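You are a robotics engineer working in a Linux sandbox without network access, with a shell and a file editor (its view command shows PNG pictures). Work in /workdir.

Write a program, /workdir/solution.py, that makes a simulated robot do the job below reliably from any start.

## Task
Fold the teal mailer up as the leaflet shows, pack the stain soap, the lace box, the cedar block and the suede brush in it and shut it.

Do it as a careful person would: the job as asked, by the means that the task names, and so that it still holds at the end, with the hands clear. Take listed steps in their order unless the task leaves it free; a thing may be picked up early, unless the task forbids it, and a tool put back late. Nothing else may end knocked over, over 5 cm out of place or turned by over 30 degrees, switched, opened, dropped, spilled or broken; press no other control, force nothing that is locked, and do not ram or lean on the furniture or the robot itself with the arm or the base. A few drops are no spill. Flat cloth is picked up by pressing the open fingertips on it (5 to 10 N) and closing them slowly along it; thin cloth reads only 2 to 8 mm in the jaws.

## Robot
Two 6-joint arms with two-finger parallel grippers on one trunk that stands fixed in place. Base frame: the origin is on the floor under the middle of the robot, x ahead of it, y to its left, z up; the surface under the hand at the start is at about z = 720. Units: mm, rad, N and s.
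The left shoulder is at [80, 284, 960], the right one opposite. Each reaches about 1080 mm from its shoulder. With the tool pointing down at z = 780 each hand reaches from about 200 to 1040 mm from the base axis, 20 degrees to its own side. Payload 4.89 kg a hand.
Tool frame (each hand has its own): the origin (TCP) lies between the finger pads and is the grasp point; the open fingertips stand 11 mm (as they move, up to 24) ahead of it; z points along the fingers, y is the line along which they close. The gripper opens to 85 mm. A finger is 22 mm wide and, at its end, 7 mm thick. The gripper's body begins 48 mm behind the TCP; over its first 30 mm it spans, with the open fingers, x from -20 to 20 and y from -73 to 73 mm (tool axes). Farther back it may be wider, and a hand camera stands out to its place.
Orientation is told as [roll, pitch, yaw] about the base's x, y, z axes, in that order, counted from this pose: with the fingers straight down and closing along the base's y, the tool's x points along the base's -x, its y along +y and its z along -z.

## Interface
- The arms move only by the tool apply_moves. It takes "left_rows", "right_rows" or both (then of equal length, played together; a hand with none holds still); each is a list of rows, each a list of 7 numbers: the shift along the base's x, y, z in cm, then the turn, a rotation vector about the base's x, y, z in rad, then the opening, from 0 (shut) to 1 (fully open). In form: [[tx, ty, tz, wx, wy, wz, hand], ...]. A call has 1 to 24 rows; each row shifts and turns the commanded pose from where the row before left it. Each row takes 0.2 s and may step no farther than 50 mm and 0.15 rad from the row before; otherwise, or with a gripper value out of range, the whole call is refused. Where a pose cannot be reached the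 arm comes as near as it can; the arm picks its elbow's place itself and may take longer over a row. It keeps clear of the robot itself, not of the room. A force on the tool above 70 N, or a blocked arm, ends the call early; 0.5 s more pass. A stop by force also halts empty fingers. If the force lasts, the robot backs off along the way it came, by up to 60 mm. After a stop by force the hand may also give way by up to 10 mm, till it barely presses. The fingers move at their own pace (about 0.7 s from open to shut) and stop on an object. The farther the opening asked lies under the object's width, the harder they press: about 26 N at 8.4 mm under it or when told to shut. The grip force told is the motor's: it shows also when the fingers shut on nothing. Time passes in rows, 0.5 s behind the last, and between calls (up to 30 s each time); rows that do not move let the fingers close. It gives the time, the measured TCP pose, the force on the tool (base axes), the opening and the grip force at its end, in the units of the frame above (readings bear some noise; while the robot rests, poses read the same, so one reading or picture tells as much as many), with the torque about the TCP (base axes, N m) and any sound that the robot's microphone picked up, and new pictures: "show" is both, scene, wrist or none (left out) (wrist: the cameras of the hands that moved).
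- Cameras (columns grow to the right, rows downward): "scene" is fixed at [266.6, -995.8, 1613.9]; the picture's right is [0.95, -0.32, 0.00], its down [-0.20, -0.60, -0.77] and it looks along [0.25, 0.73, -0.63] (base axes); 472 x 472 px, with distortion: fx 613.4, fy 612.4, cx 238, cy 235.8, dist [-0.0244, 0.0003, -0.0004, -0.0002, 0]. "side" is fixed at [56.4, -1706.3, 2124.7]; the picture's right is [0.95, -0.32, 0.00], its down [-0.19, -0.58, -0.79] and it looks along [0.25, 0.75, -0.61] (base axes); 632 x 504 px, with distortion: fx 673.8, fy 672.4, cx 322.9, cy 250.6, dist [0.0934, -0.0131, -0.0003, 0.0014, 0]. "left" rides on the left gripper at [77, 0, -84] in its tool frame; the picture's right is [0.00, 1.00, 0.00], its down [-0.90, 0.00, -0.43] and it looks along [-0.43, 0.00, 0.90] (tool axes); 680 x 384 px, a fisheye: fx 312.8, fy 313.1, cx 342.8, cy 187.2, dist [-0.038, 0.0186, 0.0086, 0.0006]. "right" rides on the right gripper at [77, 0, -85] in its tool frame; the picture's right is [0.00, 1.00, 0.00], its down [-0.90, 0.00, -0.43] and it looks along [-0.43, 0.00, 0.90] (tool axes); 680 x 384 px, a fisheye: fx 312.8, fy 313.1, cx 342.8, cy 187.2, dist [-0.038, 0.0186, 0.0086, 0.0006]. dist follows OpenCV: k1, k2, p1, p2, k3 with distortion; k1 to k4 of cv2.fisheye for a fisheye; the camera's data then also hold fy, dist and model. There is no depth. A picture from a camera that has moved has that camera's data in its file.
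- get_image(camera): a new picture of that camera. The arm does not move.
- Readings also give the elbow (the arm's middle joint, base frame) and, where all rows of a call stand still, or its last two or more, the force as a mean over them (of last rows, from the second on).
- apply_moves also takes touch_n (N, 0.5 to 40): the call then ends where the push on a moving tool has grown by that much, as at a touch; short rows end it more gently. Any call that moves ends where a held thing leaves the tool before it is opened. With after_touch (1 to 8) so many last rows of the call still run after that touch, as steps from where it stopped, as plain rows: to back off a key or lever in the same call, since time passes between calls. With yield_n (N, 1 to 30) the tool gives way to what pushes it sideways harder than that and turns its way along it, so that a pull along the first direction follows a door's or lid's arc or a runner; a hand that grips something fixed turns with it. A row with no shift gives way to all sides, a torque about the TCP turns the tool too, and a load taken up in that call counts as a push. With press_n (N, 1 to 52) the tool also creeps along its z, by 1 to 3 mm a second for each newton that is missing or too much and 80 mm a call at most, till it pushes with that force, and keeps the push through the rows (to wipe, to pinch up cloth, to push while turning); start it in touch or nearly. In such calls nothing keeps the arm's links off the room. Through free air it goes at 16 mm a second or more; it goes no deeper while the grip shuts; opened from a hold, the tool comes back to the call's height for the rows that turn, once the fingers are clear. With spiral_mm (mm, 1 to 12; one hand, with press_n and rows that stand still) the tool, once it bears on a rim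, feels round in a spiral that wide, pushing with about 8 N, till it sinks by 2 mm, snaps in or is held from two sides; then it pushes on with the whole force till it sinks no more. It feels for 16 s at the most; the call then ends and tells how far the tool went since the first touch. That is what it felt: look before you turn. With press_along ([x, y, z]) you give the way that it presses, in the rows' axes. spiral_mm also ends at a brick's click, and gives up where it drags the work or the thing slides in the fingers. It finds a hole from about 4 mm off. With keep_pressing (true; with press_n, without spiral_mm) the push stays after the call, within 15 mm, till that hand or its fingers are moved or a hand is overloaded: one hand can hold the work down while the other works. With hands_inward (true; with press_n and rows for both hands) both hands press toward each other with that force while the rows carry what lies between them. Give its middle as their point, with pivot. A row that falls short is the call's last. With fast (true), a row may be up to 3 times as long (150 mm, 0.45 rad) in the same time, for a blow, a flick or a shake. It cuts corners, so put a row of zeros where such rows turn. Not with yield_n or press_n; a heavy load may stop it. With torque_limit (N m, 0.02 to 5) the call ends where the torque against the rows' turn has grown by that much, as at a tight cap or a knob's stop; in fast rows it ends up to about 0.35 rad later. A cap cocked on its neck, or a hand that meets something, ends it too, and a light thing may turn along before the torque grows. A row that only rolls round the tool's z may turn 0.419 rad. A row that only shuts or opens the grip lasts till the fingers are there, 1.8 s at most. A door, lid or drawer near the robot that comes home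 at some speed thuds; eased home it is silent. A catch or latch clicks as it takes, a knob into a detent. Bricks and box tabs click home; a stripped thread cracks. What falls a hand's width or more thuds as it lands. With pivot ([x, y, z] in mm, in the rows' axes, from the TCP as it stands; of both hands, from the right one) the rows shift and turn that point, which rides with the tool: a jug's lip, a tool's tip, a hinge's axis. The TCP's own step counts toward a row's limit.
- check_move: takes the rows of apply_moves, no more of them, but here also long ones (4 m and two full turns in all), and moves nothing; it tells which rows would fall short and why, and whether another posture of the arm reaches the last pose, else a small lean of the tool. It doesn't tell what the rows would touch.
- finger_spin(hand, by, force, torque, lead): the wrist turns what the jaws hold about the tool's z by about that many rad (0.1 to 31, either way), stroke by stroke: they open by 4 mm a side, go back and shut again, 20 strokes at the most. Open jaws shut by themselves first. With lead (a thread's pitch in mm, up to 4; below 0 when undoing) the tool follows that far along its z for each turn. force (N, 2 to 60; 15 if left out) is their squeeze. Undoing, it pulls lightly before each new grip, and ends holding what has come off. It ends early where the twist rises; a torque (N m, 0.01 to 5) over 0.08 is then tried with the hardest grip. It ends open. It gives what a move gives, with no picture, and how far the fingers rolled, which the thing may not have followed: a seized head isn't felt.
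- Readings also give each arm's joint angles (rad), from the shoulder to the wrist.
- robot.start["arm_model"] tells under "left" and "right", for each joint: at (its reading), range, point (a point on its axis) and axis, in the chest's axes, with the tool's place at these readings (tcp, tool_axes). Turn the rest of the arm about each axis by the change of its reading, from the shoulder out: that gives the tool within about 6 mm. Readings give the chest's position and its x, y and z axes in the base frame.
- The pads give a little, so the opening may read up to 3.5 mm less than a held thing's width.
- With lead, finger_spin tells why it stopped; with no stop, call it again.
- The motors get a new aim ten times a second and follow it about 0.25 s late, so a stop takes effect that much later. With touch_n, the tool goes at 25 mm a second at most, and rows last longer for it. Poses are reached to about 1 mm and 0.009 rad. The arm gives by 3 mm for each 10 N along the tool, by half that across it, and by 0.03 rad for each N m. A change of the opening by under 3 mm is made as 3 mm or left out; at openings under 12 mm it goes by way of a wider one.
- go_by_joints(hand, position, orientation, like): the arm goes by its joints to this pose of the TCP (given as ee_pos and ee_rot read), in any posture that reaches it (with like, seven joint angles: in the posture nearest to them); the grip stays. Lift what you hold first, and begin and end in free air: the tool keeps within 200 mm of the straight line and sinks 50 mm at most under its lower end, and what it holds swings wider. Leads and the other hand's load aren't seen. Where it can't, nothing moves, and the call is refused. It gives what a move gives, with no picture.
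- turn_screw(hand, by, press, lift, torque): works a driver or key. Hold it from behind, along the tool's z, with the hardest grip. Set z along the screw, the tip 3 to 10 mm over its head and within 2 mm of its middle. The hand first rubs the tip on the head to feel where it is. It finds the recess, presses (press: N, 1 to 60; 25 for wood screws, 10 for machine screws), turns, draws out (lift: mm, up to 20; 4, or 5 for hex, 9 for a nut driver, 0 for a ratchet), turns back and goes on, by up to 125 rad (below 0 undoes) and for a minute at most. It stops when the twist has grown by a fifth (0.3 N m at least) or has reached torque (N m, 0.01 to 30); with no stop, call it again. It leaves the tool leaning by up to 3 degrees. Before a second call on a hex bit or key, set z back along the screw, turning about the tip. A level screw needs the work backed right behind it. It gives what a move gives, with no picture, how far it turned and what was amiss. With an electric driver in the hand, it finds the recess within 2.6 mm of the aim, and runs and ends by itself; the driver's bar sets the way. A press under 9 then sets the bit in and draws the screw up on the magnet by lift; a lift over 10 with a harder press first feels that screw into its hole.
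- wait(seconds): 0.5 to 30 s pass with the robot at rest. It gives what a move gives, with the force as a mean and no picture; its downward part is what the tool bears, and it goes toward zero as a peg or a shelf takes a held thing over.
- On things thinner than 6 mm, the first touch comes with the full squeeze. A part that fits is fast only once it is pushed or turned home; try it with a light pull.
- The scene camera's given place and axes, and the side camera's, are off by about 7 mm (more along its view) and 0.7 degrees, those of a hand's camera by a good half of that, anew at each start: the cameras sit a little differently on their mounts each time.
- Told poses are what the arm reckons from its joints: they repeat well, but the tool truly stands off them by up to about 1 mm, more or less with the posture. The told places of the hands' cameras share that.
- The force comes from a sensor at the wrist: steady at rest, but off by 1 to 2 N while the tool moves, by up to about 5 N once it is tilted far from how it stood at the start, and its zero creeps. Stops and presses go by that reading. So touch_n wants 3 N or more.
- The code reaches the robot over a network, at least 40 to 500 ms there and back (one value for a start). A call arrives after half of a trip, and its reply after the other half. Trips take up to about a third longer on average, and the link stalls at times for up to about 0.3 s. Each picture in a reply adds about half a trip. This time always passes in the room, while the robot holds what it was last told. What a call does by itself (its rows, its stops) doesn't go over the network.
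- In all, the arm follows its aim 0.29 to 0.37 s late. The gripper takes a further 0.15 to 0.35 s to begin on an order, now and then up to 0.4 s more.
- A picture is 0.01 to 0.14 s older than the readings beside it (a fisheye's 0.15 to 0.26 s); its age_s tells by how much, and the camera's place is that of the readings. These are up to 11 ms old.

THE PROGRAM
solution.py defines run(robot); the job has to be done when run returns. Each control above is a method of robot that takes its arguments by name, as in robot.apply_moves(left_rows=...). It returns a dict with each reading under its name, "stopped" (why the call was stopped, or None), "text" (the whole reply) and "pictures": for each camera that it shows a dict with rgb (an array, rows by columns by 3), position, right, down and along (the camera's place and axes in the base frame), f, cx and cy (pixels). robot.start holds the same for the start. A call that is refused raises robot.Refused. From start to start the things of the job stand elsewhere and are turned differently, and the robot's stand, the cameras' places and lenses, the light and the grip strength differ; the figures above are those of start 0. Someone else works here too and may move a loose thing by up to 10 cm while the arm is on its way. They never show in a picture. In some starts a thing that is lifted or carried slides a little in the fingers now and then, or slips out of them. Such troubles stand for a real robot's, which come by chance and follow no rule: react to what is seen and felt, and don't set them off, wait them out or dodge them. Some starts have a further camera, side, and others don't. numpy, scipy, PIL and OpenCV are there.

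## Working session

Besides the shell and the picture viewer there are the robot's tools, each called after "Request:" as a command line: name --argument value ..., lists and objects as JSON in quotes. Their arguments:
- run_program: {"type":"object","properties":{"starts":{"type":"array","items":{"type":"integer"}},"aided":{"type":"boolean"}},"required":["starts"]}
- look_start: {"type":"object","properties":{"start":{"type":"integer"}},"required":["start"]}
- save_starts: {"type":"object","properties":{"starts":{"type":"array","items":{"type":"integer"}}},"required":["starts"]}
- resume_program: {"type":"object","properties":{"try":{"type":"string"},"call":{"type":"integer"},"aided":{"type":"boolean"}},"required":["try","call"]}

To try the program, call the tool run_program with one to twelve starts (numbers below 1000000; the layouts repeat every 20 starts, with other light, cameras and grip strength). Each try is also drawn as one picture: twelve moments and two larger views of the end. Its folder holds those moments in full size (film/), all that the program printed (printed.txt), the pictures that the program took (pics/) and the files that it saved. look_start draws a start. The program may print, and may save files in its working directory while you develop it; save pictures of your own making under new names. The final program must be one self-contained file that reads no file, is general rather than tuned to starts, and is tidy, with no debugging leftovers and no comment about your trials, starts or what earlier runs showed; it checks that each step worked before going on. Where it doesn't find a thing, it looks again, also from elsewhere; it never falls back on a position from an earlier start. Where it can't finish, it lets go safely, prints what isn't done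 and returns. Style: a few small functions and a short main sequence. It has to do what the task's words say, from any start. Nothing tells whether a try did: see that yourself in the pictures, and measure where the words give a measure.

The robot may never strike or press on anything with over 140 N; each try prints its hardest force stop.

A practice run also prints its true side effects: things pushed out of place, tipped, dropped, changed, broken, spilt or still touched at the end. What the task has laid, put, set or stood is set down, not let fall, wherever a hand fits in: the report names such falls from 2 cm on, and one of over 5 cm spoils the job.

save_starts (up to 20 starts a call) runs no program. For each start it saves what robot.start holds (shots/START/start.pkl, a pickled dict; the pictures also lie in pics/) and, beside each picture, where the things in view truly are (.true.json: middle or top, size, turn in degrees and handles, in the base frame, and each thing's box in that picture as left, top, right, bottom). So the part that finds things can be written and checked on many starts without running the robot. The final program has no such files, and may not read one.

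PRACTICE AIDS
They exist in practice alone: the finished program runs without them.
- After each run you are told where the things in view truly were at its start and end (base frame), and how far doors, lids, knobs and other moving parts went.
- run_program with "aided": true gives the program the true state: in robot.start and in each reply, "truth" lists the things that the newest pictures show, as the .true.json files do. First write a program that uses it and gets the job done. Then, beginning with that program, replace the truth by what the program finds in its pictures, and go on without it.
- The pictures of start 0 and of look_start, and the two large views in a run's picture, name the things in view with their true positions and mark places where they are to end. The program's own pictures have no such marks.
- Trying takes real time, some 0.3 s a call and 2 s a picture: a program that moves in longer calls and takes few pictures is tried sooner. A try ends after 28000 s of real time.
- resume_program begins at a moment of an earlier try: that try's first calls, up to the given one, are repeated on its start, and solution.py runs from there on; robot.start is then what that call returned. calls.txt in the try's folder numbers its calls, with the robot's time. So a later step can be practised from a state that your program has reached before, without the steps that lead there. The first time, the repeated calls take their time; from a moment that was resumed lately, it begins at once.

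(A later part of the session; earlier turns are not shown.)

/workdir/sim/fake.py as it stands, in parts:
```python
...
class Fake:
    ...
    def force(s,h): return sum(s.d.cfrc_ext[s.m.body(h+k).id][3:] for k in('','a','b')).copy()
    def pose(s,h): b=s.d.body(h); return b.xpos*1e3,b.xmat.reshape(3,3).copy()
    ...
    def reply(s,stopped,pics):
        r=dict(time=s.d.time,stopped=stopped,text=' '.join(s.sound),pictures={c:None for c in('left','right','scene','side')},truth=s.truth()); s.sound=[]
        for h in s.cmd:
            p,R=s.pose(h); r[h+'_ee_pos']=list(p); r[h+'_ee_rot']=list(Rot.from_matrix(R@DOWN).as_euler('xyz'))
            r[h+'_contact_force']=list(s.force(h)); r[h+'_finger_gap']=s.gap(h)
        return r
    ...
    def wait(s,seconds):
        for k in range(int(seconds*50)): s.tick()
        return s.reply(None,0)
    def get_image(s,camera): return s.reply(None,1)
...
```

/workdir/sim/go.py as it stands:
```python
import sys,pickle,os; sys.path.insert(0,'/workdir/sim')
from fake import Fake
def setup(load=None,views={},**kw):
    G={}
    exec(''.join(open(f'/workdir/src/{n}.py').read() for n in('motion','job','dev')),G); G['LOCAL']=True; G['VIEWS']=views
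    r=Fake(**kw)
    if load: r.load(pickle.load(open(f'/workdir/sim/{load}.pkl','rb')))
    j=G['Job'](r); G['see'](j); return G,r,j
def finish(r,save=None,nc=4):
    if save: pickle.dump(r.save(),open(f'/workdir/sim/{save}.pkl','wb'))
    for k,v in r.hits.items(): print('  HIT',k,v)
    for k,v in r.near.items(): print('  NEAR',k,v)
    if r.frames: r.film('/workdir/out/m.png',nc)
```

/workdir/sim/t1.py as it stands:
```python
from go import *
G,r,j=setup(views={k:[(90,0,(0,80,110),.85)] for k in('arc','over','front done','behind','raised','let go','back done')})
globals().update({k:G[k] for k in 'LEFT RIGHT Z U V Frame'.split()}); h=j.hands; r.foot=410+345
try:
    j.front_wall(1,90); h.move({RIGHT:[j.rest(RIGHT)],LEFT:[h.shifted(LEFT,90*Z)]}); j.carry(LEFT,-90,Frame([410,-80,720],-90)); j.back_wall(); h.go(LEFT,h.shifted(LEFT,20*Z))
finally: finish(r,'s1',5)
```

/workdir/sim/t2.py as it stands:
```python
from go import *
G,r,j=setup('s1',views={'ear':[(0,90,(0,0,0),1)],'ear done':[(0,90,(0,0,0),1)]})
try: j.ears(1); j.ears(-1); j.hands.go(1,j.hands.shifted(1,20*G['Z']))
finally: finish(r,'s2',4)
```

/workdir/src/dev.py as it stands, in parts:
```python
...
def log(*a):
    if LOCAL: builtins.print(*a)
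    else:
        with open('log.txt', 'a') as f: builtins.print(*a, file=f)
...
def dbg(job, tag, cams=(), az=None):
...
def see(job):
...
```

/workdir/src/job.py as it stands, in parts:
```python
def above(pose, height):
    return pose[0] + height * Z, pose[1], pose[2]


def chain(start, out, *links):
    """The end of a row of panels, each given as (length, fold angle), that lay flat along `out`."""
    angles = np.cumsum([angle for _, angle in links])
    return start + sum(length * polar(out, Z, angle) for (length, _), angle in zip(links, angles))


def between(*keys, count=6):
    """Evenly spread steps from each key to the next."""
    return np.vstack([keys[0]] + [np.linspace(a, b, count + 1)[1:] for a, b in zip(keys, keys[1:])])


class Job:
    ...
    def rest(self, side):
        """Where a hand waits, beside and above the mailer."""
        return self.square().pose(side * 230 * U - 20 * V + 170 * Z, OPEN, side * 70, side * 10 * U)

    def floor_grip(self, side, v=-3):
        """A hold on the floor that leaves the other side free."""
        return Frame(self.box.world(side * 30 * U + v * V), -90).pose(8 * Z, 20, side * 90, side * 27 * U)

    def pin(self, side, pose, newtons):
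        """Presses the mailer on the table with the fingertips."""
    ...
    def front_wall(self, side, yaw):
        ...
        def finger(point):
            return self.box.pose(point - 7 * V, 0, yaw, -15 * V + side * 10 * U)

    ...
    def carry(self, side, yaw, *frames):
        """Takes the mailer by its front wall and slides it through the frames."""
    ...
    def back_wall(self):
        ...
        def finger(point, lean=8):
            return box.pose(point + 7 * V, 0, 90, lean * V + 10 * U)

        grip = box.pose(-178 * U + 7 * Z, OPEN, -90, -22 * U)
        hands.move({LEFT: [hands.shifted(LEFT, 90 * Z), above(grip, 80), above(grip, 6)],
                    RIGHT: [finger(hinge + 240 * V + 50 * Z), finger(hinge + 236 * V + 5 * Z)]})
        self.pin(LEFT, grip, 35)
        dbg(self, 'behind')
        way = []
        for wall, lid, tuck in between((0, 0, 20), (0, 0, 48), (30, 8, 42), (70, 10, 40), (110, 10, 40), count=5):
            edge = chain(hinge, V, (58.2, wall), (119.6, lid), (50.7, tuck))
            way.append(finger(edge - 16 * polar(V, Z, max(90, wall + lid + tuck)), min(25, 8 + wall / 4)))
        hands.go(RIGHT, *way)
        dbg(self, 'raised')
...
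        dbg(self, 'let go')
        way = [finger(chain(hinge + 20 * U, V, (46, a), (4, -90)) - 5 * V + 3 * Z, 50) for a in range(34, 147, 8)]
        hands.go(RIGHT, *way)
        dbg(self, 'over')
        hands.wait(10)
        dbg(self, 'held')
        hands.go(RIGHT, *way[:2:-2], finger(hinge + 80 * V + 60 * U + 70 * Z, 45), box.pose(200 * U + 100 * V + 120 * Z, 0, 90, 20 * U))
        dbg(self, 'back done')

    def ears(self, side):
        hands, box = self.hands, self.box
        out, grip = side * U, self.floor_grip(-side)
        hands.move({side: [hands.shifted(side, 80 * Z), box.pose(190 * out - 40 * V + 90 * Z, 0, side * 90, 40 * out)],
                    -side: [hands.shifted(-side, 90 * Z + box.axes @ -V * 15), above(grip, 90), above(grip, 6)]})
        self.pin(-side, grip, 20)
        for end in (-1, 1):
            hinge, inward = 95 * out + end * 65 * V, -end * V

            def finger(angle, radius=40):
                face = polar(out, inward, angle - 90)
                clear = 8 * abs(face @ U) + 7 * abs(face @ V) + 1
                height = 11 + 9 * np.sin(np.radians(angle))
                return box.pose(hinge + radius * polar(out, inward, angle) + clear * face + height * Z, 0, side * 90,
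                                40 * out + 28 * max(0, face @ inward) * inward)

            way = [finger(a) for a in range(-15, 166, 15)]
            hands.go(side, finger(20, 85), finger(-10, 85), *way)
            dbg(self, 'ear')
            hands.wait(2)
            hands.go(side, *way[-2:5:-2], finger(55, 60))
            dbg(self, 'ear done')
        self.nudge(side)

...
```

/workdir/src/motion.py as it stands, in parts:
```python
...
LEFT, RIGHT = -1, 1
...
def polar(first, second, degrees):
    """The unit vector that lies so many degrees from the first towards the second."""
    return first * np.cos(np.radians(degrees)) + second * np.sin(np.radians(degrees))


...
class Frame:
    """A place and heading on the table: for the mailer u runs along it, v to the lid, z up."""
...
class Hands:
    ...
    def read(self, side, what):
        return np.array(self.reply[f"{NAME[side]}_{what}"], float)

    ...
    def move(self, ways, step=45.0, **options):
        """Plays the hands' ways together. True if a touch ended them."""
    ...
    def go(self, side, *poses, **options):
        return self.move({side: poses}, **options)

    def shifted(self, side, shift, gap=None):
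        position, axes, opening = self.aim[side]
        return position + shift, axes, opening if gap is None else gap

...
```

```bash
cd /workdir; python3 - <<'E'
s=open('src/job.py').read()
s=s.replace("""        hands.go(RIGHT, *way[-2:9:-2], finger(hinge + 125 * V + 20 * U + 90 * Z, 45))
""","""        hands.go(RIGHT, finger(hinge - 90 * V + 265 * Z, 20), finger(hinge + 185 * V + 255 * Z, 15),
                 finger(hinge + 185 * V + 110 * Z, 25), finger(hinge + 125 * V + 20 * U + 60 * Z, 45))
""")
open('src/job.py','w').write(s)
E
sim/r t1.py | tail -9; sim/r t2.py
```

```text
raised     t=58 | [ 0.9 -2. ] -0.6 BW=91 FW=75 LID=34 TF=38
let go     t=62 | [ 0.9 -2.7] -0.8 BW=11 FW=75 LID=3 TF=22
over       t=66 | [ 0.9 -2.7] -0.8 BW=10 FW=75 LID=3 TF=20
held       t=76 | [ 0.9 -2.7] -0.8 BW=10 FW=74 LID=4 TF=20
back done  t=79 | [ 0.9 -2.7] -0.8 BW=10 FW=74 LID=4 TF=20
  HIT ('raised', 'right bcoup', 'tuck flap') 4.7
  HIT ('let go', 'right bcoup', 'tuck flap') 0.8
  HIT ('let go', 'lid', 'right bcoup') 0.9
  NEAR ('peeled', 'right leaflet') 8.9
ear        t=89 | [-0.1 -0.2] 0.0 BW=14 FW=71 LID=5 RFE=157 TF=19
ear done   t=92 | [-0.1 -0.2] 0.0 BW=15 FW=71 LID=5 RFE=87 TF=19
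ear        t=96 | [-1.3 -0.1] 0.5 BW=11 FW=70 LID=5 RFE=106 TF=19
ear done   t=100 | [-1.3 -0.1] 0.5 BW=11 FW=70 LID=5 RFE=87 TF=19
nudged     t=103 | [-1.2 -0.1] 0.5 BW=12 FW=70 LID=5 RFE=87 TF=19
nudged     t=106 | [-1.2 -0.1] 0.5 BW=12 FW=77 LID=5 RFE=86 TF=19
ear        t=114 | [-1.2 -0.1] 0.5 BW=16 FW=73 LFE=157 LID=5 RFE=86 TF=19
ear done   t=118 | [-1.2 -0.2] 0.5 BW=16 FW=73 LFE=86 LID=5 RFE=86 TF=19
ear        t=122 | [ 0.1 -0. ] -0.1 BW=11 FW=72 LFE=108 LID=5 RFE=86 TF=18
ear done   t=126 | [ 0. -0.] -0.1 BW=11 FW=71 LFE=86 LID=5 RFE=86 TF=18
nudged     t=129 | [-0. -0.] -0.1 BW=12 FW=71 LFE=86 LID=5 RFE=86 TF=18
nudged     t=132 | [-0. -0.] -0.1 BW=12 FW=77 LFE=86 LID=5 RFE=86 TF=18
  HIT ('', 'right front ear', 'right bfol') 1.6
  HIT ('ear done', 'right acoup', 'right front ear') 0.7
  HIT ('ear', 'right acoup', 'right front ear') 0.6
  HIT ('nudged', 'left front ear', 'left afol') 5.3
  HIT ('ear done', 'left bcoup', 'left front ear') 0.8
  HIT ('ear', 'left bcoup', 'left front ear') 0.4
  NEAR ('ear done', 'right trunk') 9.6
```

```bash
cd /workdir; sim/r t1.py >/dev/null
```

```text
(no output)
```

View /workdir/out/m.png

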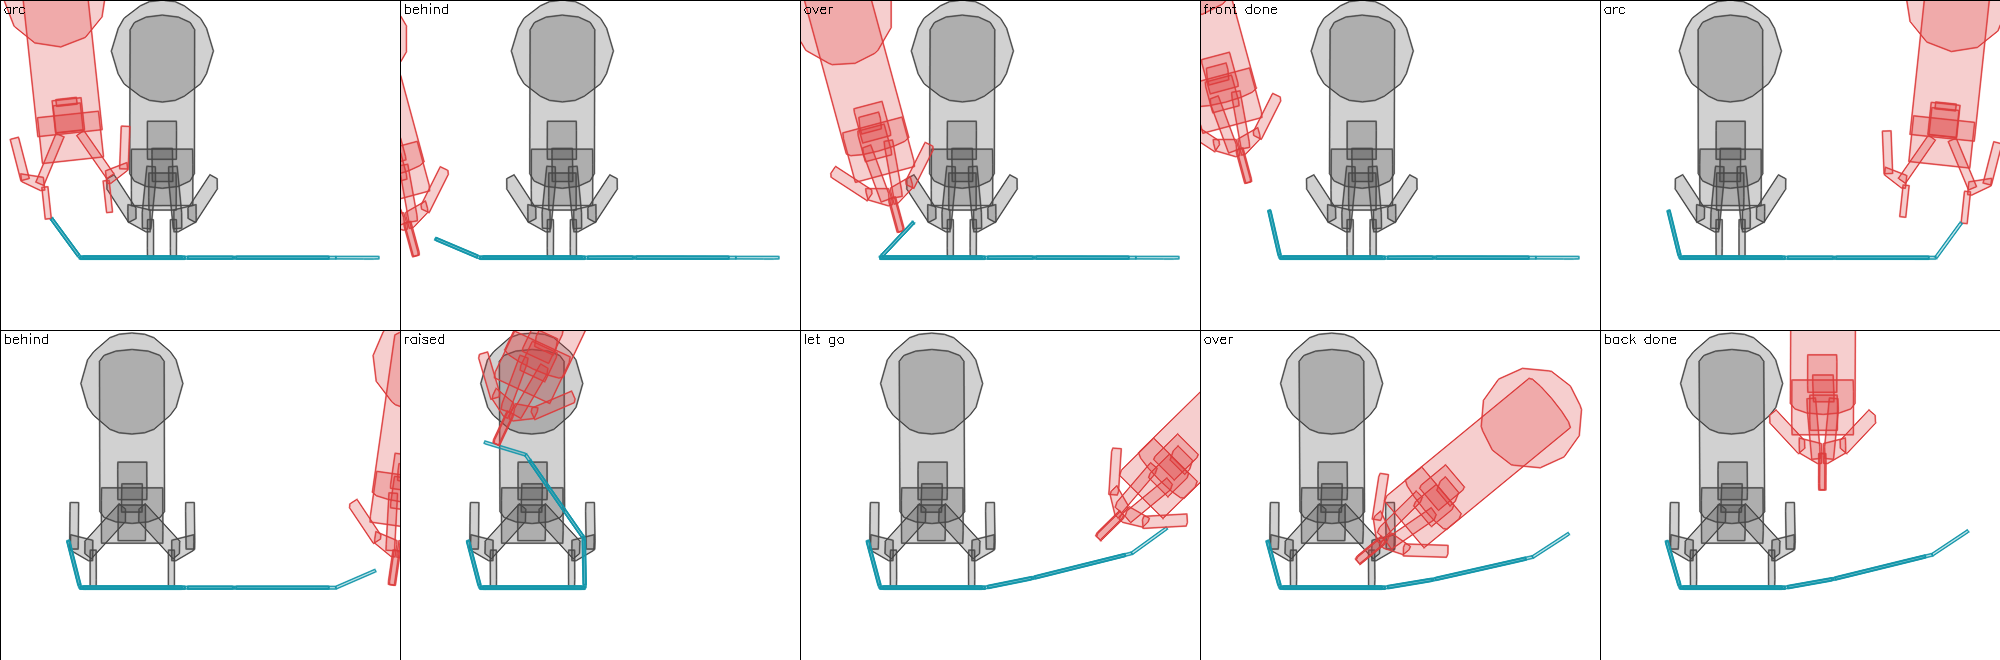

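```bash
cd /workdir; python3 - <<'E'
s=open('src/job.py').read()
a=s.index("        way = []\n        for wall, lid, tuck in"); b=s.index("    def ears(self")
s=s[:a]+'''        way = []
        for wall, lid, tuck in between((0, 0, 20), (0, 0, 48), (30, 8, 42), (70, 10, 38), (110, 10, 34), (140, 13, 34), count=5):
            edge = chain(hinge, V, (58.2, wall), (119.6, lid), (50.7, tuck))
            way.append(finger(edge - 16 * polar(V, Z, max(90, wall + lid + tuck)), min(25, 8 + wall / 4)))
        hands.go(RIGHT, *way)
        dbg(self, 'raised')
        hands.wait(10)
        dbg(self, 'held')
        hands.go(RIGHT, *way[-2:14:-2], finger(hinge + 20 * V + 260 * Z, 20), box.pose(210 * U + 60 * V + 250 * Z, 0, 90, 20 * U))
        dbg(self, 'back done')

'''+s[b:]
open('src/job.py','w').write(s)
E
sim/r t1.py | tail -7
cat > exp/f1.py <<'E'
DBG={k:['scene'] for k in ('peeled','front done','carried','raised','held','back done','ear done','nudged')}
def run(robot):
    j=Job(robot); see(j); h=j.hands
    j.front_wall(1,90)
    h.move({RIGHT:[j.rest(RIGHT)],LEFT:[h.shifted(LEFT,90*Z)]})
    see(j)
    j.carry(LEFT,-90,Frame([410,-80,720],-90))
    see(j)
    j.back_wall()
    h.go(LEFT,h.shifted(LEFT,70*Z)); see(j)
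    j.ears(1); j.ears(-1)
    h.move({RIGHT:[h.shifted(RIGHT,70*Z)],LEFT:[h.shifted(LEFT,70*Z)]})
    dbg(j,'end',('scene','side','left','right'))
E
./mk f1
```

```text
arc        t=47 | [ 0.8 -1.2] -0.3 FW=76 TF=54
peeled     t=48 | [ 0.8 -1.2] -0.3 FW=76 TF=24
behind     t=53 | [ 0.8 -1.1] -0.3 FW=76 TF=23
raised     t=59 | [ 0.9 -2. ] -0.6 BW=122 FW=75 LID=37 TF=37
held       t=69 | [ 0.9 -1.9] -0.5 BW=122 FW=75 LID=38 TF=36
back done  t=73 | [ 0.9 -1.9] -0.5 BW=66 FW=74 LID=17 TF=25
  NEAR ('peeled', 'right leaflet') 8.9
```

Request:
run_program --starts '[7]' --aided true

```text
start 7: the program ran to its end; ended at 178 s after 95 calls; force stops 0; side effects: none; picture: runs/016_start7/film.png
truly, at the start (base frame, mm): teal mailer middle [464.0, 8.0, 721.0], turned -87.0 degrees; stain soap middle [722.0, 366.0, 738.0], turned 76.0 degrees; teal mailer inside top [468.0, 9.0, 723.0], turned -87.0 degrees; lace box middle [649.0, 380.0, 737.0], turned 70.0 degrees; cedar block middle [580.0, 409.0, 737.0], turned 76.0 degrees; suede brush middle [507.0, 423.0, 737.0], turned 70.0 degrees; teal mailer back wall middle [555.0, 13.0, 721.0], turned to -0.0 degrees (shut 90.0, open 0.0); teal mailer lid middle [643.0, 18.0, 721.0], turned to -0.0 degrees (shut 90.0, open 0.0); teal mailer right back ear middle [560.0, -109.0, 721.0], turned to 0.0 degrees (shut 90.0, open 0.0); teal mailer right lid wing middle [651.0, -90.0, 721.0], turned to 0.0 degrees (shut 90.0, open 0.0); goods board middle [614.0, 395.0, 724.0], turned 73.0 degrees; teal mailer left back ear middle [546.0, 135.0, 721.0], turned to 0.0 degrees (shut 90.0, open 0.0); teal mailer right outer wall middle [471.0, -119.0, 721.0], turned to 0.0 degrees (shut 90.0, open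 0.0); teal mailer left lid wing middle [638.0, 127.0, 721.0], turned to 0.0 degrees (shut 90.0, open 0.0); teal mailer tuck flap middle [728.0, 23.0, 721.0], turned to -0.0 degrees (shut 90.0, open 0.0); teal mailer left outer wall middle [457.0, 136.0, 721.0], turned to 0.0 degrees (shut 90.0, open 0.0)
truly, at the end (base frame, mm): teal mailer middle [466.0, 10.0, 721.0], turned -86.0 degrees; stain soap middle [722.0, 366.0, 738.0], turned 76.0 degrees; teal mailer inside top [470.0, 10.0, 723.0], turned -86.0 degrees; lace box middle [649.0, 380.0, 737.0], turned 70.0 degrees; cedar block middle [580.0, 409.0, 737.0], turned 76.0 degrees; suede brush middle [507.0, 423.0, 737.0], turned 70.0 degrees; teal mailer right back ear middle [515.0, -84.0, 755.0], turned to 86.9 degrees (shut 90.0, open 0.0); teal mailer lid middle [540.0, 15.0, 838.0], turned to 16.0 degrees (shut 90.0, open 0.0); teal mailer back wall middle [535.0, 14.0, 750.0], turned to 75.8 degrees (shut 90.0, open 0.0); teal mailer right lid wing middle [547.0, -93.0, 839.0], turned to 1.0 degrees (shut 90.0, open 0.0); teal mailer right outer wall middle [475.0, -118.0, 722.0], turned to 0.2 degrees (shut 90.0, open 0.0); teal mailer front wall middle [376.0, 3.0, 722.0], turned to 0.0 degrees (shut 90.0, open 0.0); teal mailer tuck flap middle [529.0, 14.0, 921.0], turned to 19.5 degrees (shut 90.0, open 0.0); teal mailer right front ear middle [386.0, -119.0, 722.0], turned to 0.0 degrees (shut 90.0, open 0.0); teal mailer right wall top middle [478.0, -150.0, 722.0], turned to 0.0 degrees (shut 90.0, open 0.0); teal mailer left back ear middle [501.0, 108.0, 755.0], turned to 87.5 degrees (shut 90.0, open 0.0)
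truly, parts that move: teal mailer back wall turns from 90 (shut) to 0 (open) degrees: -0 at the start, -0 to 75.8 on the way, 75.8 at the end; teal mailer lid turns from 90 (shut) to 0 (open) degrees: -0 at the start, -0 to 34.8 on the way, 16 at the end; teal mailer right back ear turns from 90 (shut) to 0 (open) degrees: 0 at the start, 0 to 154.8 on the way, 86.9 at the end; teal mailer right lid wing turns from 90 (shut) to 0 (open) degrees: 0 at the start, 0 to 1 on the way, 1 at the end; teal mailer left back ear turns from 90 (shut) to 0 (open) degrees: 0 at the start, 0 to 155.4 on the way, 87.5 at the end; teal mailer right outer wall turns from 90 (shut) to 0 (open) degrees: 0 at the start, 0 to 0.2 on the way, 0.2 at the end; teal mailer left lid wing turns from 90 (shut) to 0 (open) degrees: 0 at the start, 0 to 1.3 on the way, 1.3 at the end; teal mailer tuck flap turns from 90 (shut) to 0 (open) degrees: -0 at the start, -0 to 24.2 on the way, 19.5 at the end
```

```bash
cd /workdir; ./lg | sed 's/ tilt 0//'
```

```text
/workdir/runs/016_start7
pushed low -0.6 t=20 |l [-31  37   7] F[-3.9 -0.2 37.2] g20 |r [ 41 -81   4] F[  3.9 -14.3   2.8] g67 
arc        t=23 |l [-31  34   7] F[-5.5  0.4 37.3] g21 |r [ 40 -58  45] F[ 0.2 -0.2 -0.7] g64 
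peeled     t=25 |l [-31  34   7] F[-5.2  0.1 37.1] g21 |r [ 40 -89  50] F[ 0.4 -0.1 -0.5] g64 |box [-0.7  0.5] 2.0 
behind     t=28 |l [-31  34   7] F[-6.6 -0.2 38.1] g21 |r [  39 -136    6] F[-0.2 -1.2 -0.2] g0 
over       t=31 |l [-31  33   7] F[-6.6 -0.4 38. ] g21 |r [ 40 -37  33] F[-0.3 -0.7  0.4] g0 
held       t=42 |l [-31  34   7] F[-6.1 -0.3 37.7] g21 |r [ 40 -37  33] F[-0.5 -0.9  0.3] g0 |box [-0.7  0.5] 2.0 
front done t=44 |l [-31  34   7] F[-6.  -0.1 37.5] g21 |r [ 40 -98  91] F[-0.  -0.9 -0.2] g0 |box [-0.7  0.5] 2.0 
   STOP stopped in row 4 (left hand): the held thing left the tool; the commanded pose is now the measured one
pinched    t=51 |l [  1 -62  27] F[0.2 0.1 0.1] g0 |r [228 -41 170] F[-0.7 -0.3  0. ] g85 
carried    t=55 |l [  0 -62  98] F[-0.3  0.3 -0.3] g40 |r [142  38 170] F[-0.6 -0.7  0.1] g85 |box [-89.  59.] 5.0 
pushed low -0.3 t=71 |l [-30  -3   7] F[-1.1 -7.3 38.7] g22 |r [  0 257   7] F[-1.1 15.9  0.3] g66 
arc        t=74 |l [-31  -3   7] F[-3.8 -6.8 39.9] g22 |r [  0 232  41] F[-0.5  0.2  0.2] g64 
peeled     t=76 |l [-31  -3   7] F[-4.1 -6.8 39.8] g22 |r [  0 261  45] F[0.  0.3 0.4] g64 |box [-0.3 -3.1] -1.0 TF=15
behind     t=82 |l [-178    0    6] F[ 1.  -5.3 33.2] g85 |r [  0 304   7] F[-1.1  0.2  0.7] g0 
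raised     t=89 |l [-178    0    6] F[ 0.7 -4.9 33. ] g85 |r [   0 -117   89] F[-1.7 -0.3  2.9] g0 |box [-0.3 -4.1] -1.0 LID=33 TF=23
held       t=100 |l [-178    0    6] F[ 0.6 -4.3 33.1] g85 |r [   1 -117   89] F[-0.9 -0.9  2.8] g0 |box [-0.3 -4.1] -1.0 LID=32 TF=23
back done  t=106 |l [-178    0    6] F[ 0.9 -4.3 33.3] g85 |r [210  60 250] F[-1.  -1.   0.7] g0 |box [-0.3 -4.1] -1.0 BW=75 LID=16
ear        t=119 |l [-31  -2   7] F[-3.1 -1.  18.7] g20 |r [ 59 -46  14] F[-2.8 -1.2  3.3] g0 
ear done   t=124 |l [-31  -2   7] F[-3.7 -0.5 18.2] g20 |r [139 -23  19] F[-2.1 -2.   2.2] g0 |box [-0.9  1.1] 0.0 BW=75
ear        t=129 |l [-31  -2   7] F[-3.  -0.5 18.7] g20 |r [59 45 14] F[-0.8 -2.6  0.8] g0 
ear done   t=133 |l [-31  -2   7] F[-3.9 -0.9 19. ] g20 |r [138  22  18] F[-2.  -1.6  1.8] g0 |box [-0.9  1.1] 0.0 BW=70 RBE=87
nudged     t=137 |l [-31  -2   7] F[-5.  -0.6 19.3] g20 |r [165  99 125] F[-2.1 -2.1  2.7] g0 |box [-0.9  1.1] 0.0 BW=76 LID=16 RBE=87
nudged     t=141 |l [-31  -2   7] F[-5.  -0.1 19.3] g20 |r [150 -97  70] F[-2.6 -2.5  3.2] g0 |box [-0.9  1.1] 0.0 BW=76 LID=16
ear        t=152 |l [-59 -45  14] F[ 0.7  0.1 -0.3] g0 |r [31 -3  7] F[ 0.7 -3.9 21.3] g21 
ear done   t=157 |l [-139  -23   19] F[0.3 0.6 0.3] g0 |r [31 -3  7] F[ 1.3 -4.2 22.1] g21 |box [0.1 1. ] 0.0 BW=75 RBE=87
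ear        t=162 |l [-59  45  14] F[-1.3  1.2  2. ] g0 |r [31 -3  7] F[ 0.8 -4.1 21.9] g21 
ear done   t=167 |l [-139   21   19] F[0.5 1.1 0.4] g0 |r [31 -3  7] F[ 1.1 -4.2 22.1] g21 |box [0.1 1. ] 0.0 BW=71 LBE=88 RBE=87
nudged     t=170 |l [-165  100  126] F[0.6 1.1 1.3] g0 |r [31 -3  7] F[ 1.2 -4.4 22. ] g20 |box [0.1 1. ] 0.0 BW=76 LBE=88 LLW=1 LID=16 RBE=87
nudged     t=174 |l [-150  -94   71] F[1.  1.1 0.2] g0 |r [31 -3  7] F[ 1.1 -3.1 21.4] g20 |box [0.1 1. ] 0.0 BW=76 LID=16 RBE=87
end        t=176 |l [-150  -93  141] F[0.7 1.  1.1] g0 |r [30 -4 70] F[-1.1 -1.1  0.9] g20 |box [-0.9  1.1] 0.0 BW=76 LBE=88 LID=16 RBE=87 TF=20
```

```bash
cd /workdir; wc exp/e*.py; for i in 4 5; do echo "## e$i"; cat exp/e$i.py | cut -c1-220 | head -40; done; for r in 003 004 005 006 007 008 009 010 011 012; do echo $r $(ls runs/${r}_start7 | tr '\n' ' ') $(wc -l < runs/${r}_start7/printed.txt); done
```

```text
  18   41  858 exp/e1.py
  24   50 1328 exp/e2.py
  34  106 1936 exp/e3.py
  12   28  475 exp/e4.py
  20   54 1133 exp/e5.py
  34  114 1945 exp/e6.py
  15   59  839 exp/e7.py
 157  452 8514 total
## e4
def run(robot):
    b=Bot(robot)
    P=np.array([500,-150,950.])
    # left camera looks along -y at the right hand
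    RL=Rx(-90)@Ry(0)@DOWN
    RL=RL@rv(0,0.444,0)
    print(RL, RL@np.array([-.43,0,.9]))
    cam=P+[0,330,70]
    b.move(left=[(cam-RL@np.array([77,0,-84.]),RL,1)],right=[(P,DOWN,1)])
    print(b.r['text'])
    for yaw,g in ((0,1),(0,0),(90,0),(90,.4),(90,1),(-90,1)):
        b.move(right=[(P,Rz(yaw)@DOWN,g)]*4); b.look('left'); print(b.n,b.pose('right'))
## e5
def run(robot):
    b=Bot(robot); b.frame(); at=b.at
    b.move(left=[at(0,20,150,lv=40,g=1)],right=[at(25,-140,100,lv=-10)])
    b.move(left=[at(0,20,14,lv=40,g=1)],right=[at(25,-140,40,lu=0)])
    r=b.move(left=[at(0,20,-5,lv=40,g=1)],touch_n=4)
    for name,yaw,g,y,lv,dz in (('g.6 t7',90,.6,25.5,-7,.3),('g.6 t7 low',90,.6,25.5,-7,-.7),('g1 t5',90,1,42.5,-5,.3),('g1 t5 low',90,1,42.5,-5,-.7),('g1 t20 low',90,1,42.5,-20,-.7),('back0',90,0,-7,0,.3)):
        b.look('right'); b.frame()
        A=lambda v,z:at(25,v,z,yaw=yaw,lv=lv,g=g,y=y)
        b.move(right=[A(-128,30)]*4)
        b.move(right=[A(-128,8)])
        b.move(right=[A(-128,-5)],touch_n=4)
        z=8+(b.pose('right')[0][2]-A(-128,8)[0][2]); print(name,'z %.2f'%z,b.r['right_ee_rot'])
        b.press('left',30)
        b.move(right=[A(-123,z+dz)])
        for v in np.arange(-122,-110,1.):
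            b.move(right=[A(v,z+dz)])
            F=b.force('right')@b.B; e=(b.pose('right')[0]-A(v,z)[0])@b.B
            print('   v %.0f err %s F %s gap %.1f'%(v,e,F,b.r['right_finger_gap']))
            if F[1]<-9 or F[2]>6: break
        b.move(right=[A(-128,z+2)])
003 calls.txt film film.png pics printed.txt solution.py 47
004 calls.txt film film.png pics printed.txt solution.py 29
005 calls.txt film film.png pics printed.txt solution.py 46
006 calls.txt film film.png pics printed.txt solution.py 42
007 calls.txt film film.png pics printed.txt solution.py 42
008 calls.txt film film.png pics printed.txt solution.py 45
009 calls.txt film film.png pics printed.txt solution.py 69
010 calls.txt film film.png log.txt pics printed.txt solution.py 0
011 calls.txt film film.png log.txt pics printed.txt solution.py 0
012 calls.txt film film.png log.txt pics printed.txt solution.py 0
```

```bash
cd /workdir; cat exp/e6.py | cut -c1-200; head -34 runs/009_start7/printed.txt | cut -c1-170; echo; head -24 runs/010_start7/log.txt | cut -c1-190
```

```text
def run(robot):
    b=Bot(robot); b.frame(); at=b.at
    g=1
    A=lambda v,z,lv=-5,g=g:at(25,v,z,yaw=90,lv=lv,g=g,y=42.5*g)
    b.move(left=[at(0,30,150,lv=45,g=1)],right=[A(-135,100)])
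    b.move(left=[at(0,30,16,lv=45,g=1)],right=[A(-130,10)])
    b.move(right=[A(-130,-5)],touch_n=4)
    z=10+(b.pose('right')[0][2]-A(-130,10)[0][2]); print('z',z)
    r=b.move(left=[at(0,30,-5,lv=45,g=1)],touch_n=4); b.say('touch')
    b.press('left',35)
    b.move(right=[A(-130,z-.8),A(-120,z-.8)])
    for v in np.arange(-116,-100,2.):
        b.move(right=[A(v,z-.8)])
        if (b.force('right')@b.B)[1]<-16: break
    b.say('edge %.0f'%v)
    b.look('right'); b.frame2=b.T['teal mailer']['centre']; print(b.frame2)
    hv=-61.5+2
    rad=hv-v
    def arc(a): q=np.radians(a); return A(hv-rad*np.cos(q),z-.8+rad*np.sin(q))
    b.move(right=[arc(a) for a in (5,10,15,20,25,30)],show='wrist'); b.say('arc'); print(b.T['front wall']['now'])
    b.move(right=[arc(a) for a in (35,40,45,50,55)],show='wrist'); b.say('arc'); print(b.T['front wall']['now'])
    b.move(right=[A(-140,45)]); b.angles('free',('right',))
    if b.T['front wall']['now']<5: return
    def P(a,r=45,g=0):
        q=np.radians(a); return A(hv-r*np.cos(q)-1.5*np.sin(q)-(7 if g==0 else 0),1.5+r*np.sin(q)-1.5*np.cos(q),g=g,lv=-20)
    b.move(right=[A(-140,15,g=0)]*5); b.move(right=[P(5,70)])
    b.move(right=[P(x) for x in (5,20,30,40)])
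    for a in (60,75,90,105,120,135,150,165):
        b.move(right=[P(x) for x in range(50,a+1,5)]); b.say('fold %d'%a); b.angles('held',('right',))
        b.move(right=[P(x) for x in range(a,20,-10)]); b.angles('free',('right',))
        if a in(90,135):
            robot.wait(seconds=20); b.angles('later',('right',))
            b.move(right=[P(x) for x in range(30,a+1,5)]); robot.wait(seconds=20); b.r=robot.wait(seconds=1); b.say('after hold'); 
            b.move(right=[P(x) for x in range(a,20,-10)]); b.angles('free2',('right',))
g.6 t7 z 0.74 [-0.12, 0.002, 1.621]
   v -122 err [-0.4 -0.4  0.6] F [ 0.2 -0.4 -0.6] gap 51.6
   v -121 err [-0.3  0.   1.1] F [ 0.6 -0.2 -0.6] gap 51.6
   v -120 err [-0.5 -0.3  0.2] F [ 0.8 -0.2 -0.6] gap 51.6
   v -119 err [-0.4 -0.5  0.7] F [ 0.5 -0.5 -0.4] gap 51.6
   v -118 err [-0.1  0.3  1.5] F [-0.8 -1.   2.4] gap 51.6
   v -117 err [-0.1 -0.5  1.3] F [ 1.  -2.3  3.7] gap 52.0
   v -116 err [-0.2 -0.7  2. ] F [ 0.5 -2.8  4.7] gap 52.0
   v -115 err [-0.2 -0.7  2.5] F [ 0.7 -3.1  4.8] gap 52.0
   v -114 err [-0.7 -0.7  2.2] F [ 0.9 -3.9  7. ] gap 52.4
g.6 t7 low z 0.84 [-0.122, 0.002, 1.621]
   v -122 err [-0.2 -1.3  0. ] F [-0.2 -2.   2.1] gap 52.0
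   v -121 err [-0.1 -0.9  0.1] F [-0.4 -1.9  2.2] gap 52.0
   v -120 err [-0.2 -0.7 -0.1] F [-0.1 -2.   1.8] gap 52.0
   v -119 err [-0.1 -0.6  0.1] F [-0.2 -2.1  2.5] gap 52.0
   v -118 err [-0.4 -0.1  0. ] F [-0.2 -2.4  1.9] gap 52.0
   v -117 err [-0.4 -0.8  0. ] F [-0.1 -2.2  2.2] gap 52.0
   v -116 err [-0.3 -1.4 -0.2] F [ 0.3 -4.7  2.1] gap 52.4
   v -115 err [-0.4 -2.  -0.4] F [ 0.4 -7.4  2.6] gap 52.8
   v -114 err [-0.3 -2.7 -0.3] F [ 0.7 -8.2  2.9] gap 52.8
   v -113 err [-0.4 -2.4 -0.4] F [ 0.9 -7.9  2.9] gap 52.8
   v -112 err [-0.4 -2.9 -0.5] F [  0.8 -10.3   2.9] gap 53.2
g1 t5 z 0.34 [-0.086, -0.007, 1.63]
   v -122 err [ 0.5 -0.8  0.6] F [ 0.2 -0.4 -0.3] gap 85.2
   v -121 err [ 0.2 -1.   0.2] F [ 0.3 -0.1 -0.3] gap 85.2
   v -120 err [ 0.4 -1.1 -0.1] F [ 0.4  0.1 -0.3] gap 85.2
   v -119 err [ 0.3 -0.3  0.2] F [ 0.5 -0.1 -0.8] gap 85.2
   v -118 err [ 0.2 -0.6  0.3] F [ 0.5 -0.1 -0.6] gap 85.2
   v -117 err [ 0.1 -1.2 -0.2] F [ 0.2 -2.  -1. ] gap 85.2
   v -116 err [ 0.1 -2.2 -0.2] F [-0.2 -5.  -1. ] gap 85.2
   v -115 err [ 0.2 -2.8 -0.3] F [ 0.7 -6.9 -0.7] gap 85.2
   v -114 err [-0.  -3.5 -0.3] F [ 2.6 -7.  -0.3] gap 85.2
   v -113 err [ 0.  -3.5 -0.4] F [ 2.6 -8.6  0.3] gap 85.6
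   v -112 err [ 0.2 -4.2 -0.4] F [  1.  -10.2   0.3] gap 85.6

z 0.84439024968583
touch t=8.6 | l tip [ 0.5 20.   9.6] F [ 1.7 -0.8  0.5] gap 85.2 | r tip [  24.5 -105.9    4.1] F [-0.  -0.3  0.9] gap 51.6
edge -112 t=16.4 | l tip [ 1.1 21.3  9.1] F [ 0.  -1.6 21.1] gap 85.6 | r tip [ 25.5 -90.5   3.8] F [ 0.5 -9.1  1.4] gap 52.8
arc 5 t=17.5 | l tip [ 0.9 22.2  9.1] F [ 0.2 -0.  20.2] gap 85.6 | r tip [ 25.6 -89.5   6.7] F [ 1.8 -7.1 -1.3] gap 52.4
arc 10 t=18.5 | l tip [ 0.9 22.2  9.1] F [ 0.7 -0.2 20.6] gap 85.6 | r tip [ 25.6 -88.9  11.4] F [-0.1 -6.7 -2.1] gap 52.4
 #14 [467.0, 8.0, 721.0] -86.0 0 FW=7
arc 15 t=19.9 | l tip [ 1.  22.3  9.1] F [ 0.4  0.5 20.4] gap 85.6 | r tip [ 25.7 -88.   15.2] F [-0.1 -7.2 -2.2] gap 52.4
arc 20 t=21.0 | l tip [ 1.  22.4  9.1] F [ 0.3  0.1 20.6] gap 85.6 | r tip [ 25.2 -83.6  21.4] F [-0.2  0.1 -0.6] gap 51.2
arc 30 t=22.2 | l tip [ 1.  22.4  9.1] F [ 0.2  0.2 20.3] gap 85.6 | r tip [ 25.5 -80.   29.4] F [ 0.2  0.1 -1. ] gap 51.2
 #18 [467.0, 8.0, 721.0] -86.0 0 
arc 40 t=23.8 | l tip [ 1.  22.4  9.1] F [ 0.5  0.1 20.7] gap 86.0 | r tip [ 25.4 -74.6  36.6] F [ 0.6 -0.3 -0.3] gap 51.2
arc 50 t=25.0 | l tip [ 1.  22.4  9.1] F [ 0.5  0.2 20.3] gap 86.0 | r tip [ 25.5 -68.5  43.6] F [ 0.3 -0.9 -0.2] gap 51.2
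 #21 [467.0, 8.0, 721.0] -86.0 0 
held #23 [467.0, 8.0, 721.0] -86.0 0 
free #25 [467.0, 8.0, 721.0] -86.0 0 
fold 60 t=40.4 | l tip [-0.  49.5 10.6] F [ 0.6 -3.6 14.9] gap 85.6 | r tip [ 24.9 -92.5  39.8] F [ 0.4 -0.5 -1.3] gap 0.0
held #34 [468.0, 8.0, 722.0] -86.0 0 
free #36 [468.0, 8.0, 722.0] -86.0 0 
fold 75 t=44.7 | l tip [-0.  49.6 10.6] F [ 0.5 -3.9 15. ] gap 85.6 | r tip [ 25.1 -82.4  44.6] F [ 0.1 -0.5 -0.9] gap 0.0
held #38 [468.0, 8.0, 722.0] -86.0 0 
free #40 [468.0, 8.0, 722.0] -86.0 0 
fold 90 t=50.2 | l tip [-0.  49.7 10.6] F [ 0.8 -3.6 14.9] gap 85.6 | r tip [ 24.9 -70.1  47. ] F [ 0.6 -0.2 -1.4] gap 0.0
held #42 [468.0, 8.0, 722.0] -86.0 0 
free #44 [468.0, 8.0, 722.0] -86.0 0 
```

```bash
cd /workdir; sed -n '35,69p' runs/009_start7/printed.txt | cut -c1-100; echo; diff <(sed -n '/^def run/,$p' runs/008_start7/solution.py) exp/e6.py | head -5; for r in 010 011 012; do echo $r; grep -n "^def run" -A3 runs/${r}_start7/solution.py | head -4 | cut -c1-120; done; grep -E "^(z|edge|arc|free)" runs/011_start7/log.txt | head -7 | cut -c1-170; grep -E "^(z|edge|arc|free)" runs/012_start7/log.txt | head -7 | cut -c1-170
```

```text
g1 t5 low z 0.24 [-0.086, 0.002, 1.622]
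   v -122 err [-0.5 -1.7 -0.2] F [-0.1 -1.7  2.2] gap 85.2
   v -121 err [-0.6 -1.3  0. ] F [ 0.1 -1.8  1.8] gap 85.2
   v -120 err [-0.7 -1.2  0.1] F [-0.1 -1.8  2.1] gap 85.2
   v -119 err [-0.7 -2.   0.1] F [ 0.  -1.6  2.2] gap 85.2
   v -118 err [-0.8 -1.7  0.3] F [ 0.3 -1.8  1.9] gap 85.2
   v -117 err [-0.6 -1.5  0.1] F [ 0.2 -2.2  2.1] gap 85.2
   v -116 err [-0.6 -2.2  0. ] F [-0.1 -4.5  2.4] gap 85.2
   v -115 err [-0.7 -3.1 -0.2] F [-0.1 -7.2  2.9] gap 85.6
   v -114 err [-0.7 -3.8 -0.4] F [ 0.  -9.5  3.5] gap 85.6
g1 t20 low z 1.93 [-0.352, 0.002, 1.637]
   v -122 err [-0.  -1.4 -0.4] F [-0.1 -1.7  1.2] gap 85.2
   v -121 err [ 0.  -1.5 -0.4] F [-0.4 -1.8  1.6] gap 85.2
   v -120 err [ 0.1 -1.  -0.5] F [ 0.2 -1.4  1.3] gap 85.2
   v -119 err [ 0.2 -1.7 -0.5] F [ 0.  -1.3  1.6] gap 85.2
   v -118 err [ 0.2 -1.6 -0.4] F [-0.1 -1.8  1.5] gap 85.2
   v -117 err [ 0.1 -1.5 -0.4] F [-0.2 -2.8  2. ] gap 85.2
   v -116 err [ 0.1 -2.3 -0.5] F [-0.3 -5.   1.9] gap 85.2
   v -115 err [ 0.2 -3.  -0.7] F [-0.5 -7.7  2.5] gap 85.6
   v -114 err [ 0.4 -3.8 -0.8] F [-0.4 -7.7  2.3] gap 85.6
   v -113 err [ 0.6 -3.6 -0.7] F [ 0.4 -7.5  0.5] gap 85.6
   v -112 err [ 0.5 -4.3 -1. ] F [  1.8 -10.3   3. ] gap 85.6
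back0 z 0.00 [-0.001, -0.002, 1.644]
   v -122 err [ 0.  -0.5 -0.1] F [ 0.  -0.8  0.3] gap 0.0
   v -121 err [ 0.2 -0.7  0.4] F [-0.3 -0.8 -0.5] gap 0.0
   v -120 err [-0.  -0.5 -0.1] F [-0.3 -0.2 -0.2] gap 0.0
   v -119 err [-0.3 -0.5  0.3] F [-0.2 -0.2 -0.3] gap 0.0
   v -118 err [-0.2 -0.7  0.3] F [-0.2 -0.4 -0.3] gap 0.0
   v -117 err [-0.5 -0.8  0. ] F [ 0.  -0.9 -0.6] gap 0.0
   v -116 err [-0.5 -1.4  0. ] F [ 0.1 -3.7 -0.1] gap 0.0
   v -115 err [-0.4 -2.3  0.2] F [ 0.1 -4.7  0.1] gap 0.0
   v -114 err [-0.2 -2.8  0.2] F [ 0.4 -6.6  0.4] gap 0.0
   v -113 err [ 0.  -2.2  0.1] F [-0.1 -7.1  0.6] gap 0.0
   v -112 err [ 0.  -3.1  0.1] F [ 2.3 -7.5  1.2] gap 0.0
   v -111 err [-0.  -3.7  0.1] F [  1.5 -10.    1.4] gap 0.0

3,6c3,6
<     g=.6
<     A=lambda v,z,lv=-7,g=g:at(25,v,z,yaw=90,lv=lv,g=g,y=42.5*g)
<     b.move(left=[at(0,20,150,lv=40,g=1)],right=[A(-135,100)])
<     b.move(left=[at(0,20,14,lv=40,g=1)],right=[A(-130,10)])
010
78:def run(robot):
79-    b=Bot(robot); b.frame(); at=b.at
80-    g=.6
81-    A=lambda v,z,lv=-7,g=g:at(25,v,z,yaw=90,lv=lv,g=g,y=42.5*g)
011
78:def run(robot):
79-    b=Bot(robot); b.frame(); at=b.at
80-    g=1
81-    A=lambda v,z,lv=-5,g=g:at(25,v,z,yaw=90,lv=lv,g=g,y=42.5*g)
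012
78:def run(robot):
79-    b=Bot(robot); b.look('right'); b.frame(); at=b.at
80-    A=lambda v,z,lv=-5,g=1:at(25,v,z,yaw=90,lv=lv,g=g,y=42.5*g)
81-    hv=-61.5
z 0.137739254215262
edge -106 t=19.2 | l tip [-0.2 33.2  9.5] F [ 0.5  2.9 31.2] gap 86.0 | r tip [ 25.5 -70.5   3.2] F [  1.3 -17.7   2.7] gap 85.6
arc t=21.5 | l tip [-0.2 34.3  9.6] F [ 0.6  4.4 30.6] gap 86.0 | r tip [ 25.6 -64.9  25.3] F [  2.4 -19.1   2.8] gap 85.6
arc t=23.5 | l tip [-0.2 34.4  9.5] F [ 0.7  5.1 30.1] gap 86.0 | r tip [ 25.3 -51.2  44.5] F [  1.6 -18.7  13.1] gap 85.6
free #19 [470.0, 8.0, 721.0] -86.0 0 FW=19
free #26 [470.0, 8.0, 721.0] -86.0 0 FW=40
free #30 [470.0, 8.0, 721.0] -86.0 0 FW=39
free after 0 #8 [470.0, 8.0, 721.0] -86.0 0 FW=54
free after 0 #12 [470.0, 8.0, 721.0] -86.0 0 FW=58
free after 0 #16 [470.0, 8.0, 721.0] -86.0 0 FW=60
free after 5 #19 [470.0, 8.0, 721.0] -86.0 0 FW=62
free after 10 #22 [470.0, 8.0, 721.0] -86.0 0 FW=62
free after 20 #25 [470.0, 8.0, 721.0] -86.0 0 FW=63
free after 30 #28 [470.0, 8.0, 721.0] -86.0 0 FW=63
```

```bash
cd /workdir; cat > exp/p1.py <<'E'
def run(robot):
    j=Job(robot); see(j); h=j.hands
    out=-V; side=RIGHT
    grip=j.floor_grip(LEFT,35)
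    h.move({LEFT:[above(grip,120),above(grip,6)],RIGHT:[j.box.pose(-135*V+20*U+100*Z,0,90)]})
    for name,gap,yaw,lean,N in (('g85 l4',85,90,4,15),('g64 l7',64,90,7,15),('c l0',0,90,0,15),('c l-8',0,90,-8,15),('c l8',0,90,8,15),('cy0 l0',0,0,0,15),('c l0 N20',0,90,0,20),('g85 l4 N20',85,90,4,20),('c l0 N10',0,90,0,10)):
        see(j); box=j.box; o=box.axes@out
        extra=0 if gap else (7 if yaw else 11)
        P=lambda r,z:box.pose(20*U+(r+extra)*out+z*Z,gap,yaw,lean*out,out)
        h.go(side,P(130,30),P(130,30),P(130,30),P(128,6)); zero=h.force(side)
        h.go(side,P(128,-5),touch_n=4); z0=h.pose(side)[0][2]
        j.pin(LEFT,j.floor_grip(LEFT,35),45)
        h.go(side,h.shifted(side,-Z*1),h.shifted(side,-Z*1-o*10),step=5)
        for k in range(10):
            F=h.force(side)-zero; e=np.array([N-F@o,3-F[2]])
            if abs(e).max()<1.5: break
            h.go(side,h.shifted(side,-o*np.clip(.3*e[0],-3,3)-Z*np.clip(.25*e[1],-1,1)))
        s='%-11s k%d F%s dz %.1f |'%(name,k,F@box.axes,h.pose(side)[0][2]-z0)
        h.go(side,h.shifted(side,Z*9.5-o*.7)); t0=h.reply['time']
        for k in range(14):
            F=(h.force(side)-zero)@box.axes; s+=' %.0f/%.1f'%(-F[1],F[2])
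            if abs(F[1])<2: break
            h.wait(.5)
        log(s,'t %.1f'%(h.reply['time']-t0))
        h.go(side,h.shifted(side,o*12),h.shifted(side,o*12+Z*20))
        T={t['name']:t for t in robot.get_image(camera='right')['truth']}
        if T.get('teal mailer front wall',{}).get('now',0)>.5: log('   FW',T['teal mailer front wall']['now'])
        h.go(LEFT,h.shifted(LEFT,Z*18))
E
./mk p1
```

```text
(no output)
```

Request:
run_program --starts '[7]' --aided true

```text
start 7: the program ran to its end; ended at 344 s after 284 calls; force stops 0; side effects: none; picture: runs/017_start7/film.png
truly, at the start (base frame, mm): teal mailer middle [464.0, 8.0, 721.0], turned -87.0 degrees; stain soap middle [722.0, 366.0, 738.0], turned 76.0 degrees; teal mailer inside top [468.0, 9.0, 723.0], turned -87.0 degrees; lace box middle [649.0, 380.0, 737.0], turned 70.0 degrees; cedar block middle [580.0, 409.0, 737.0], turned 76.0 degrees; suede brush middle [507.0, 423.0, 737.0], turned 70.0 degrees; teal mailer back wall middle [555.0, 13.0, 721.0], turned to -0.0 degrees (shut 90.0, open 0.0); teal mailer lid middle [643.0, 18.0, 721.0], turned to -0.0 degrees (shut 90.0, open 0.0); teal mailer right back ear middle [560.0, -109.0, 721.0], turned to 0.0 degrees (shut 90.0, open 0.0); teal mailer right lid wing middle [651.0, -90.0, 721.0], turned to 0.0 degrees (shut 90.0, open 0.0); goods board middle [614.0, 395.0, 724.0], turned 73.0 degrees; teal mailer left back ear middle [546.0, 135.0, 721.0], turned to 0.0 degrees (shut 90.0, open 0.0); teal mailer right outer wall middle [471.0, -119.0, 721.0], turned to 0.0 degrees (shut 90.0, open 0.0); teal mailer left lid wing middle [638.0, 127.0, 721.0], turned to 0.0 degrees (shut 90.0, open 0.0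); teal mailer tuck flap middle [728.0, 23.0, 721.0], turned to -0.0 degrees (shut 90.0, open 0.0); teal mailer left outer wall middle [457.0, 136.0, 721.0], turned to 0.0 degrees (shut 90.0, open 0.0)
truly, at the end (base frame, mm): teal mailer middle [485.0, 8.0, 721.0], turned -81.0 degrees; stain soap middle [722.0, 366.0, 738.0], turned 76.0 degrees; teal mailer inside top [489.0, 9.0, 723.0], turned -81.0 degrees; lace box middle [649.0, 380.0, 737.0], turned 70.0 degrees; cedar block middle [580.0, 409.0, 737.0], turned 76.0 degrees; suede brush middle [507.0, 423.0, 737.0], turned 70.0 degrees; teal mailer front wall middle [396.0, -5.0, 722.0], turned to 0.2 degrees (shut 90.0, open 0.0); teal mailer back wall middle [575.0, 22.0, 722.0], turned to 0.0 degrees (shut 90.0, open 0.0); teal mailer left outer wall middle [466.0, 134.0, 722.0], turned to 0.0 degrees (shut 90.0, open 0.0); teal mailer left back ear middle [555.0, 143.0, 722.0], turned to 0.1 degrees (shut 90.0, open 0.0); teal mailer right front ear middle [415.0, -126.0, 722.0], turned to 0.0 degrees (shut 90.0, open 0.0); teal mailer left wall top middle [461.0, 166.0, 722.0], turned to -0.0 degrees (shut 90.0, open 0.0); teal mailer left front ear middle [379.0, 116.0, 722.0], turned to 0.0 degrees (shut 90.0, open 0.0); teal mailer lid middle [663.0, 35.0, 722.0], turned to -0.0 degrees (shut 90.0, open 0.0); teal mailer left inner wall middle [456.0, 198.0, 722.0], turned to -0.0 degrees (shut 90.0, open 0.0); teal mailer left lid wing middle [648.0, 143.0, 722.0], turned to 0.0 degrees (shut 90.0, open 0.0)
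truly, parts that move: teal mailer back wall turns from 90 (shut) to 0 (open) degrees: -0 at the start, -0 to -0 on the way, 0 at the end; teal mailer lid turns from 90 (shut) to 0 (open) degrees: -0 at the start, -0 to -0 on the way, -0 at the end; teal mailer right back ear turns from 90 (shut) to 0 (open) degrees: 0 at the start, 0 to 0 on the way, 0 at the end; teal mailer right lid wing turns from 90 (shut) to 0 (open) degrees: 0 at the start, 0 to 0 on the way, 0 at the end; teal mailer left back ear turns from 90 (shut) to 0 (open) degrees: 0 at the start, 0 to 0.1 on the way, 0.1 at the end; teal mailer right outer wall turns from 90 (shut) to 0 (open) degrees: 0 at the start, 0 to 0.1 on the way, 0.1 at the end; teal mailer left lid wing turns from 90 (shut) to 0 (open) degrees: 0 at the start, 0 to 0 on the way, 0 at the end; teal mailer tuck flap turns from 90 (shut) to 0 (open) degrees: -0 at the start, -0 to -0 on the way, -0 at the end
```

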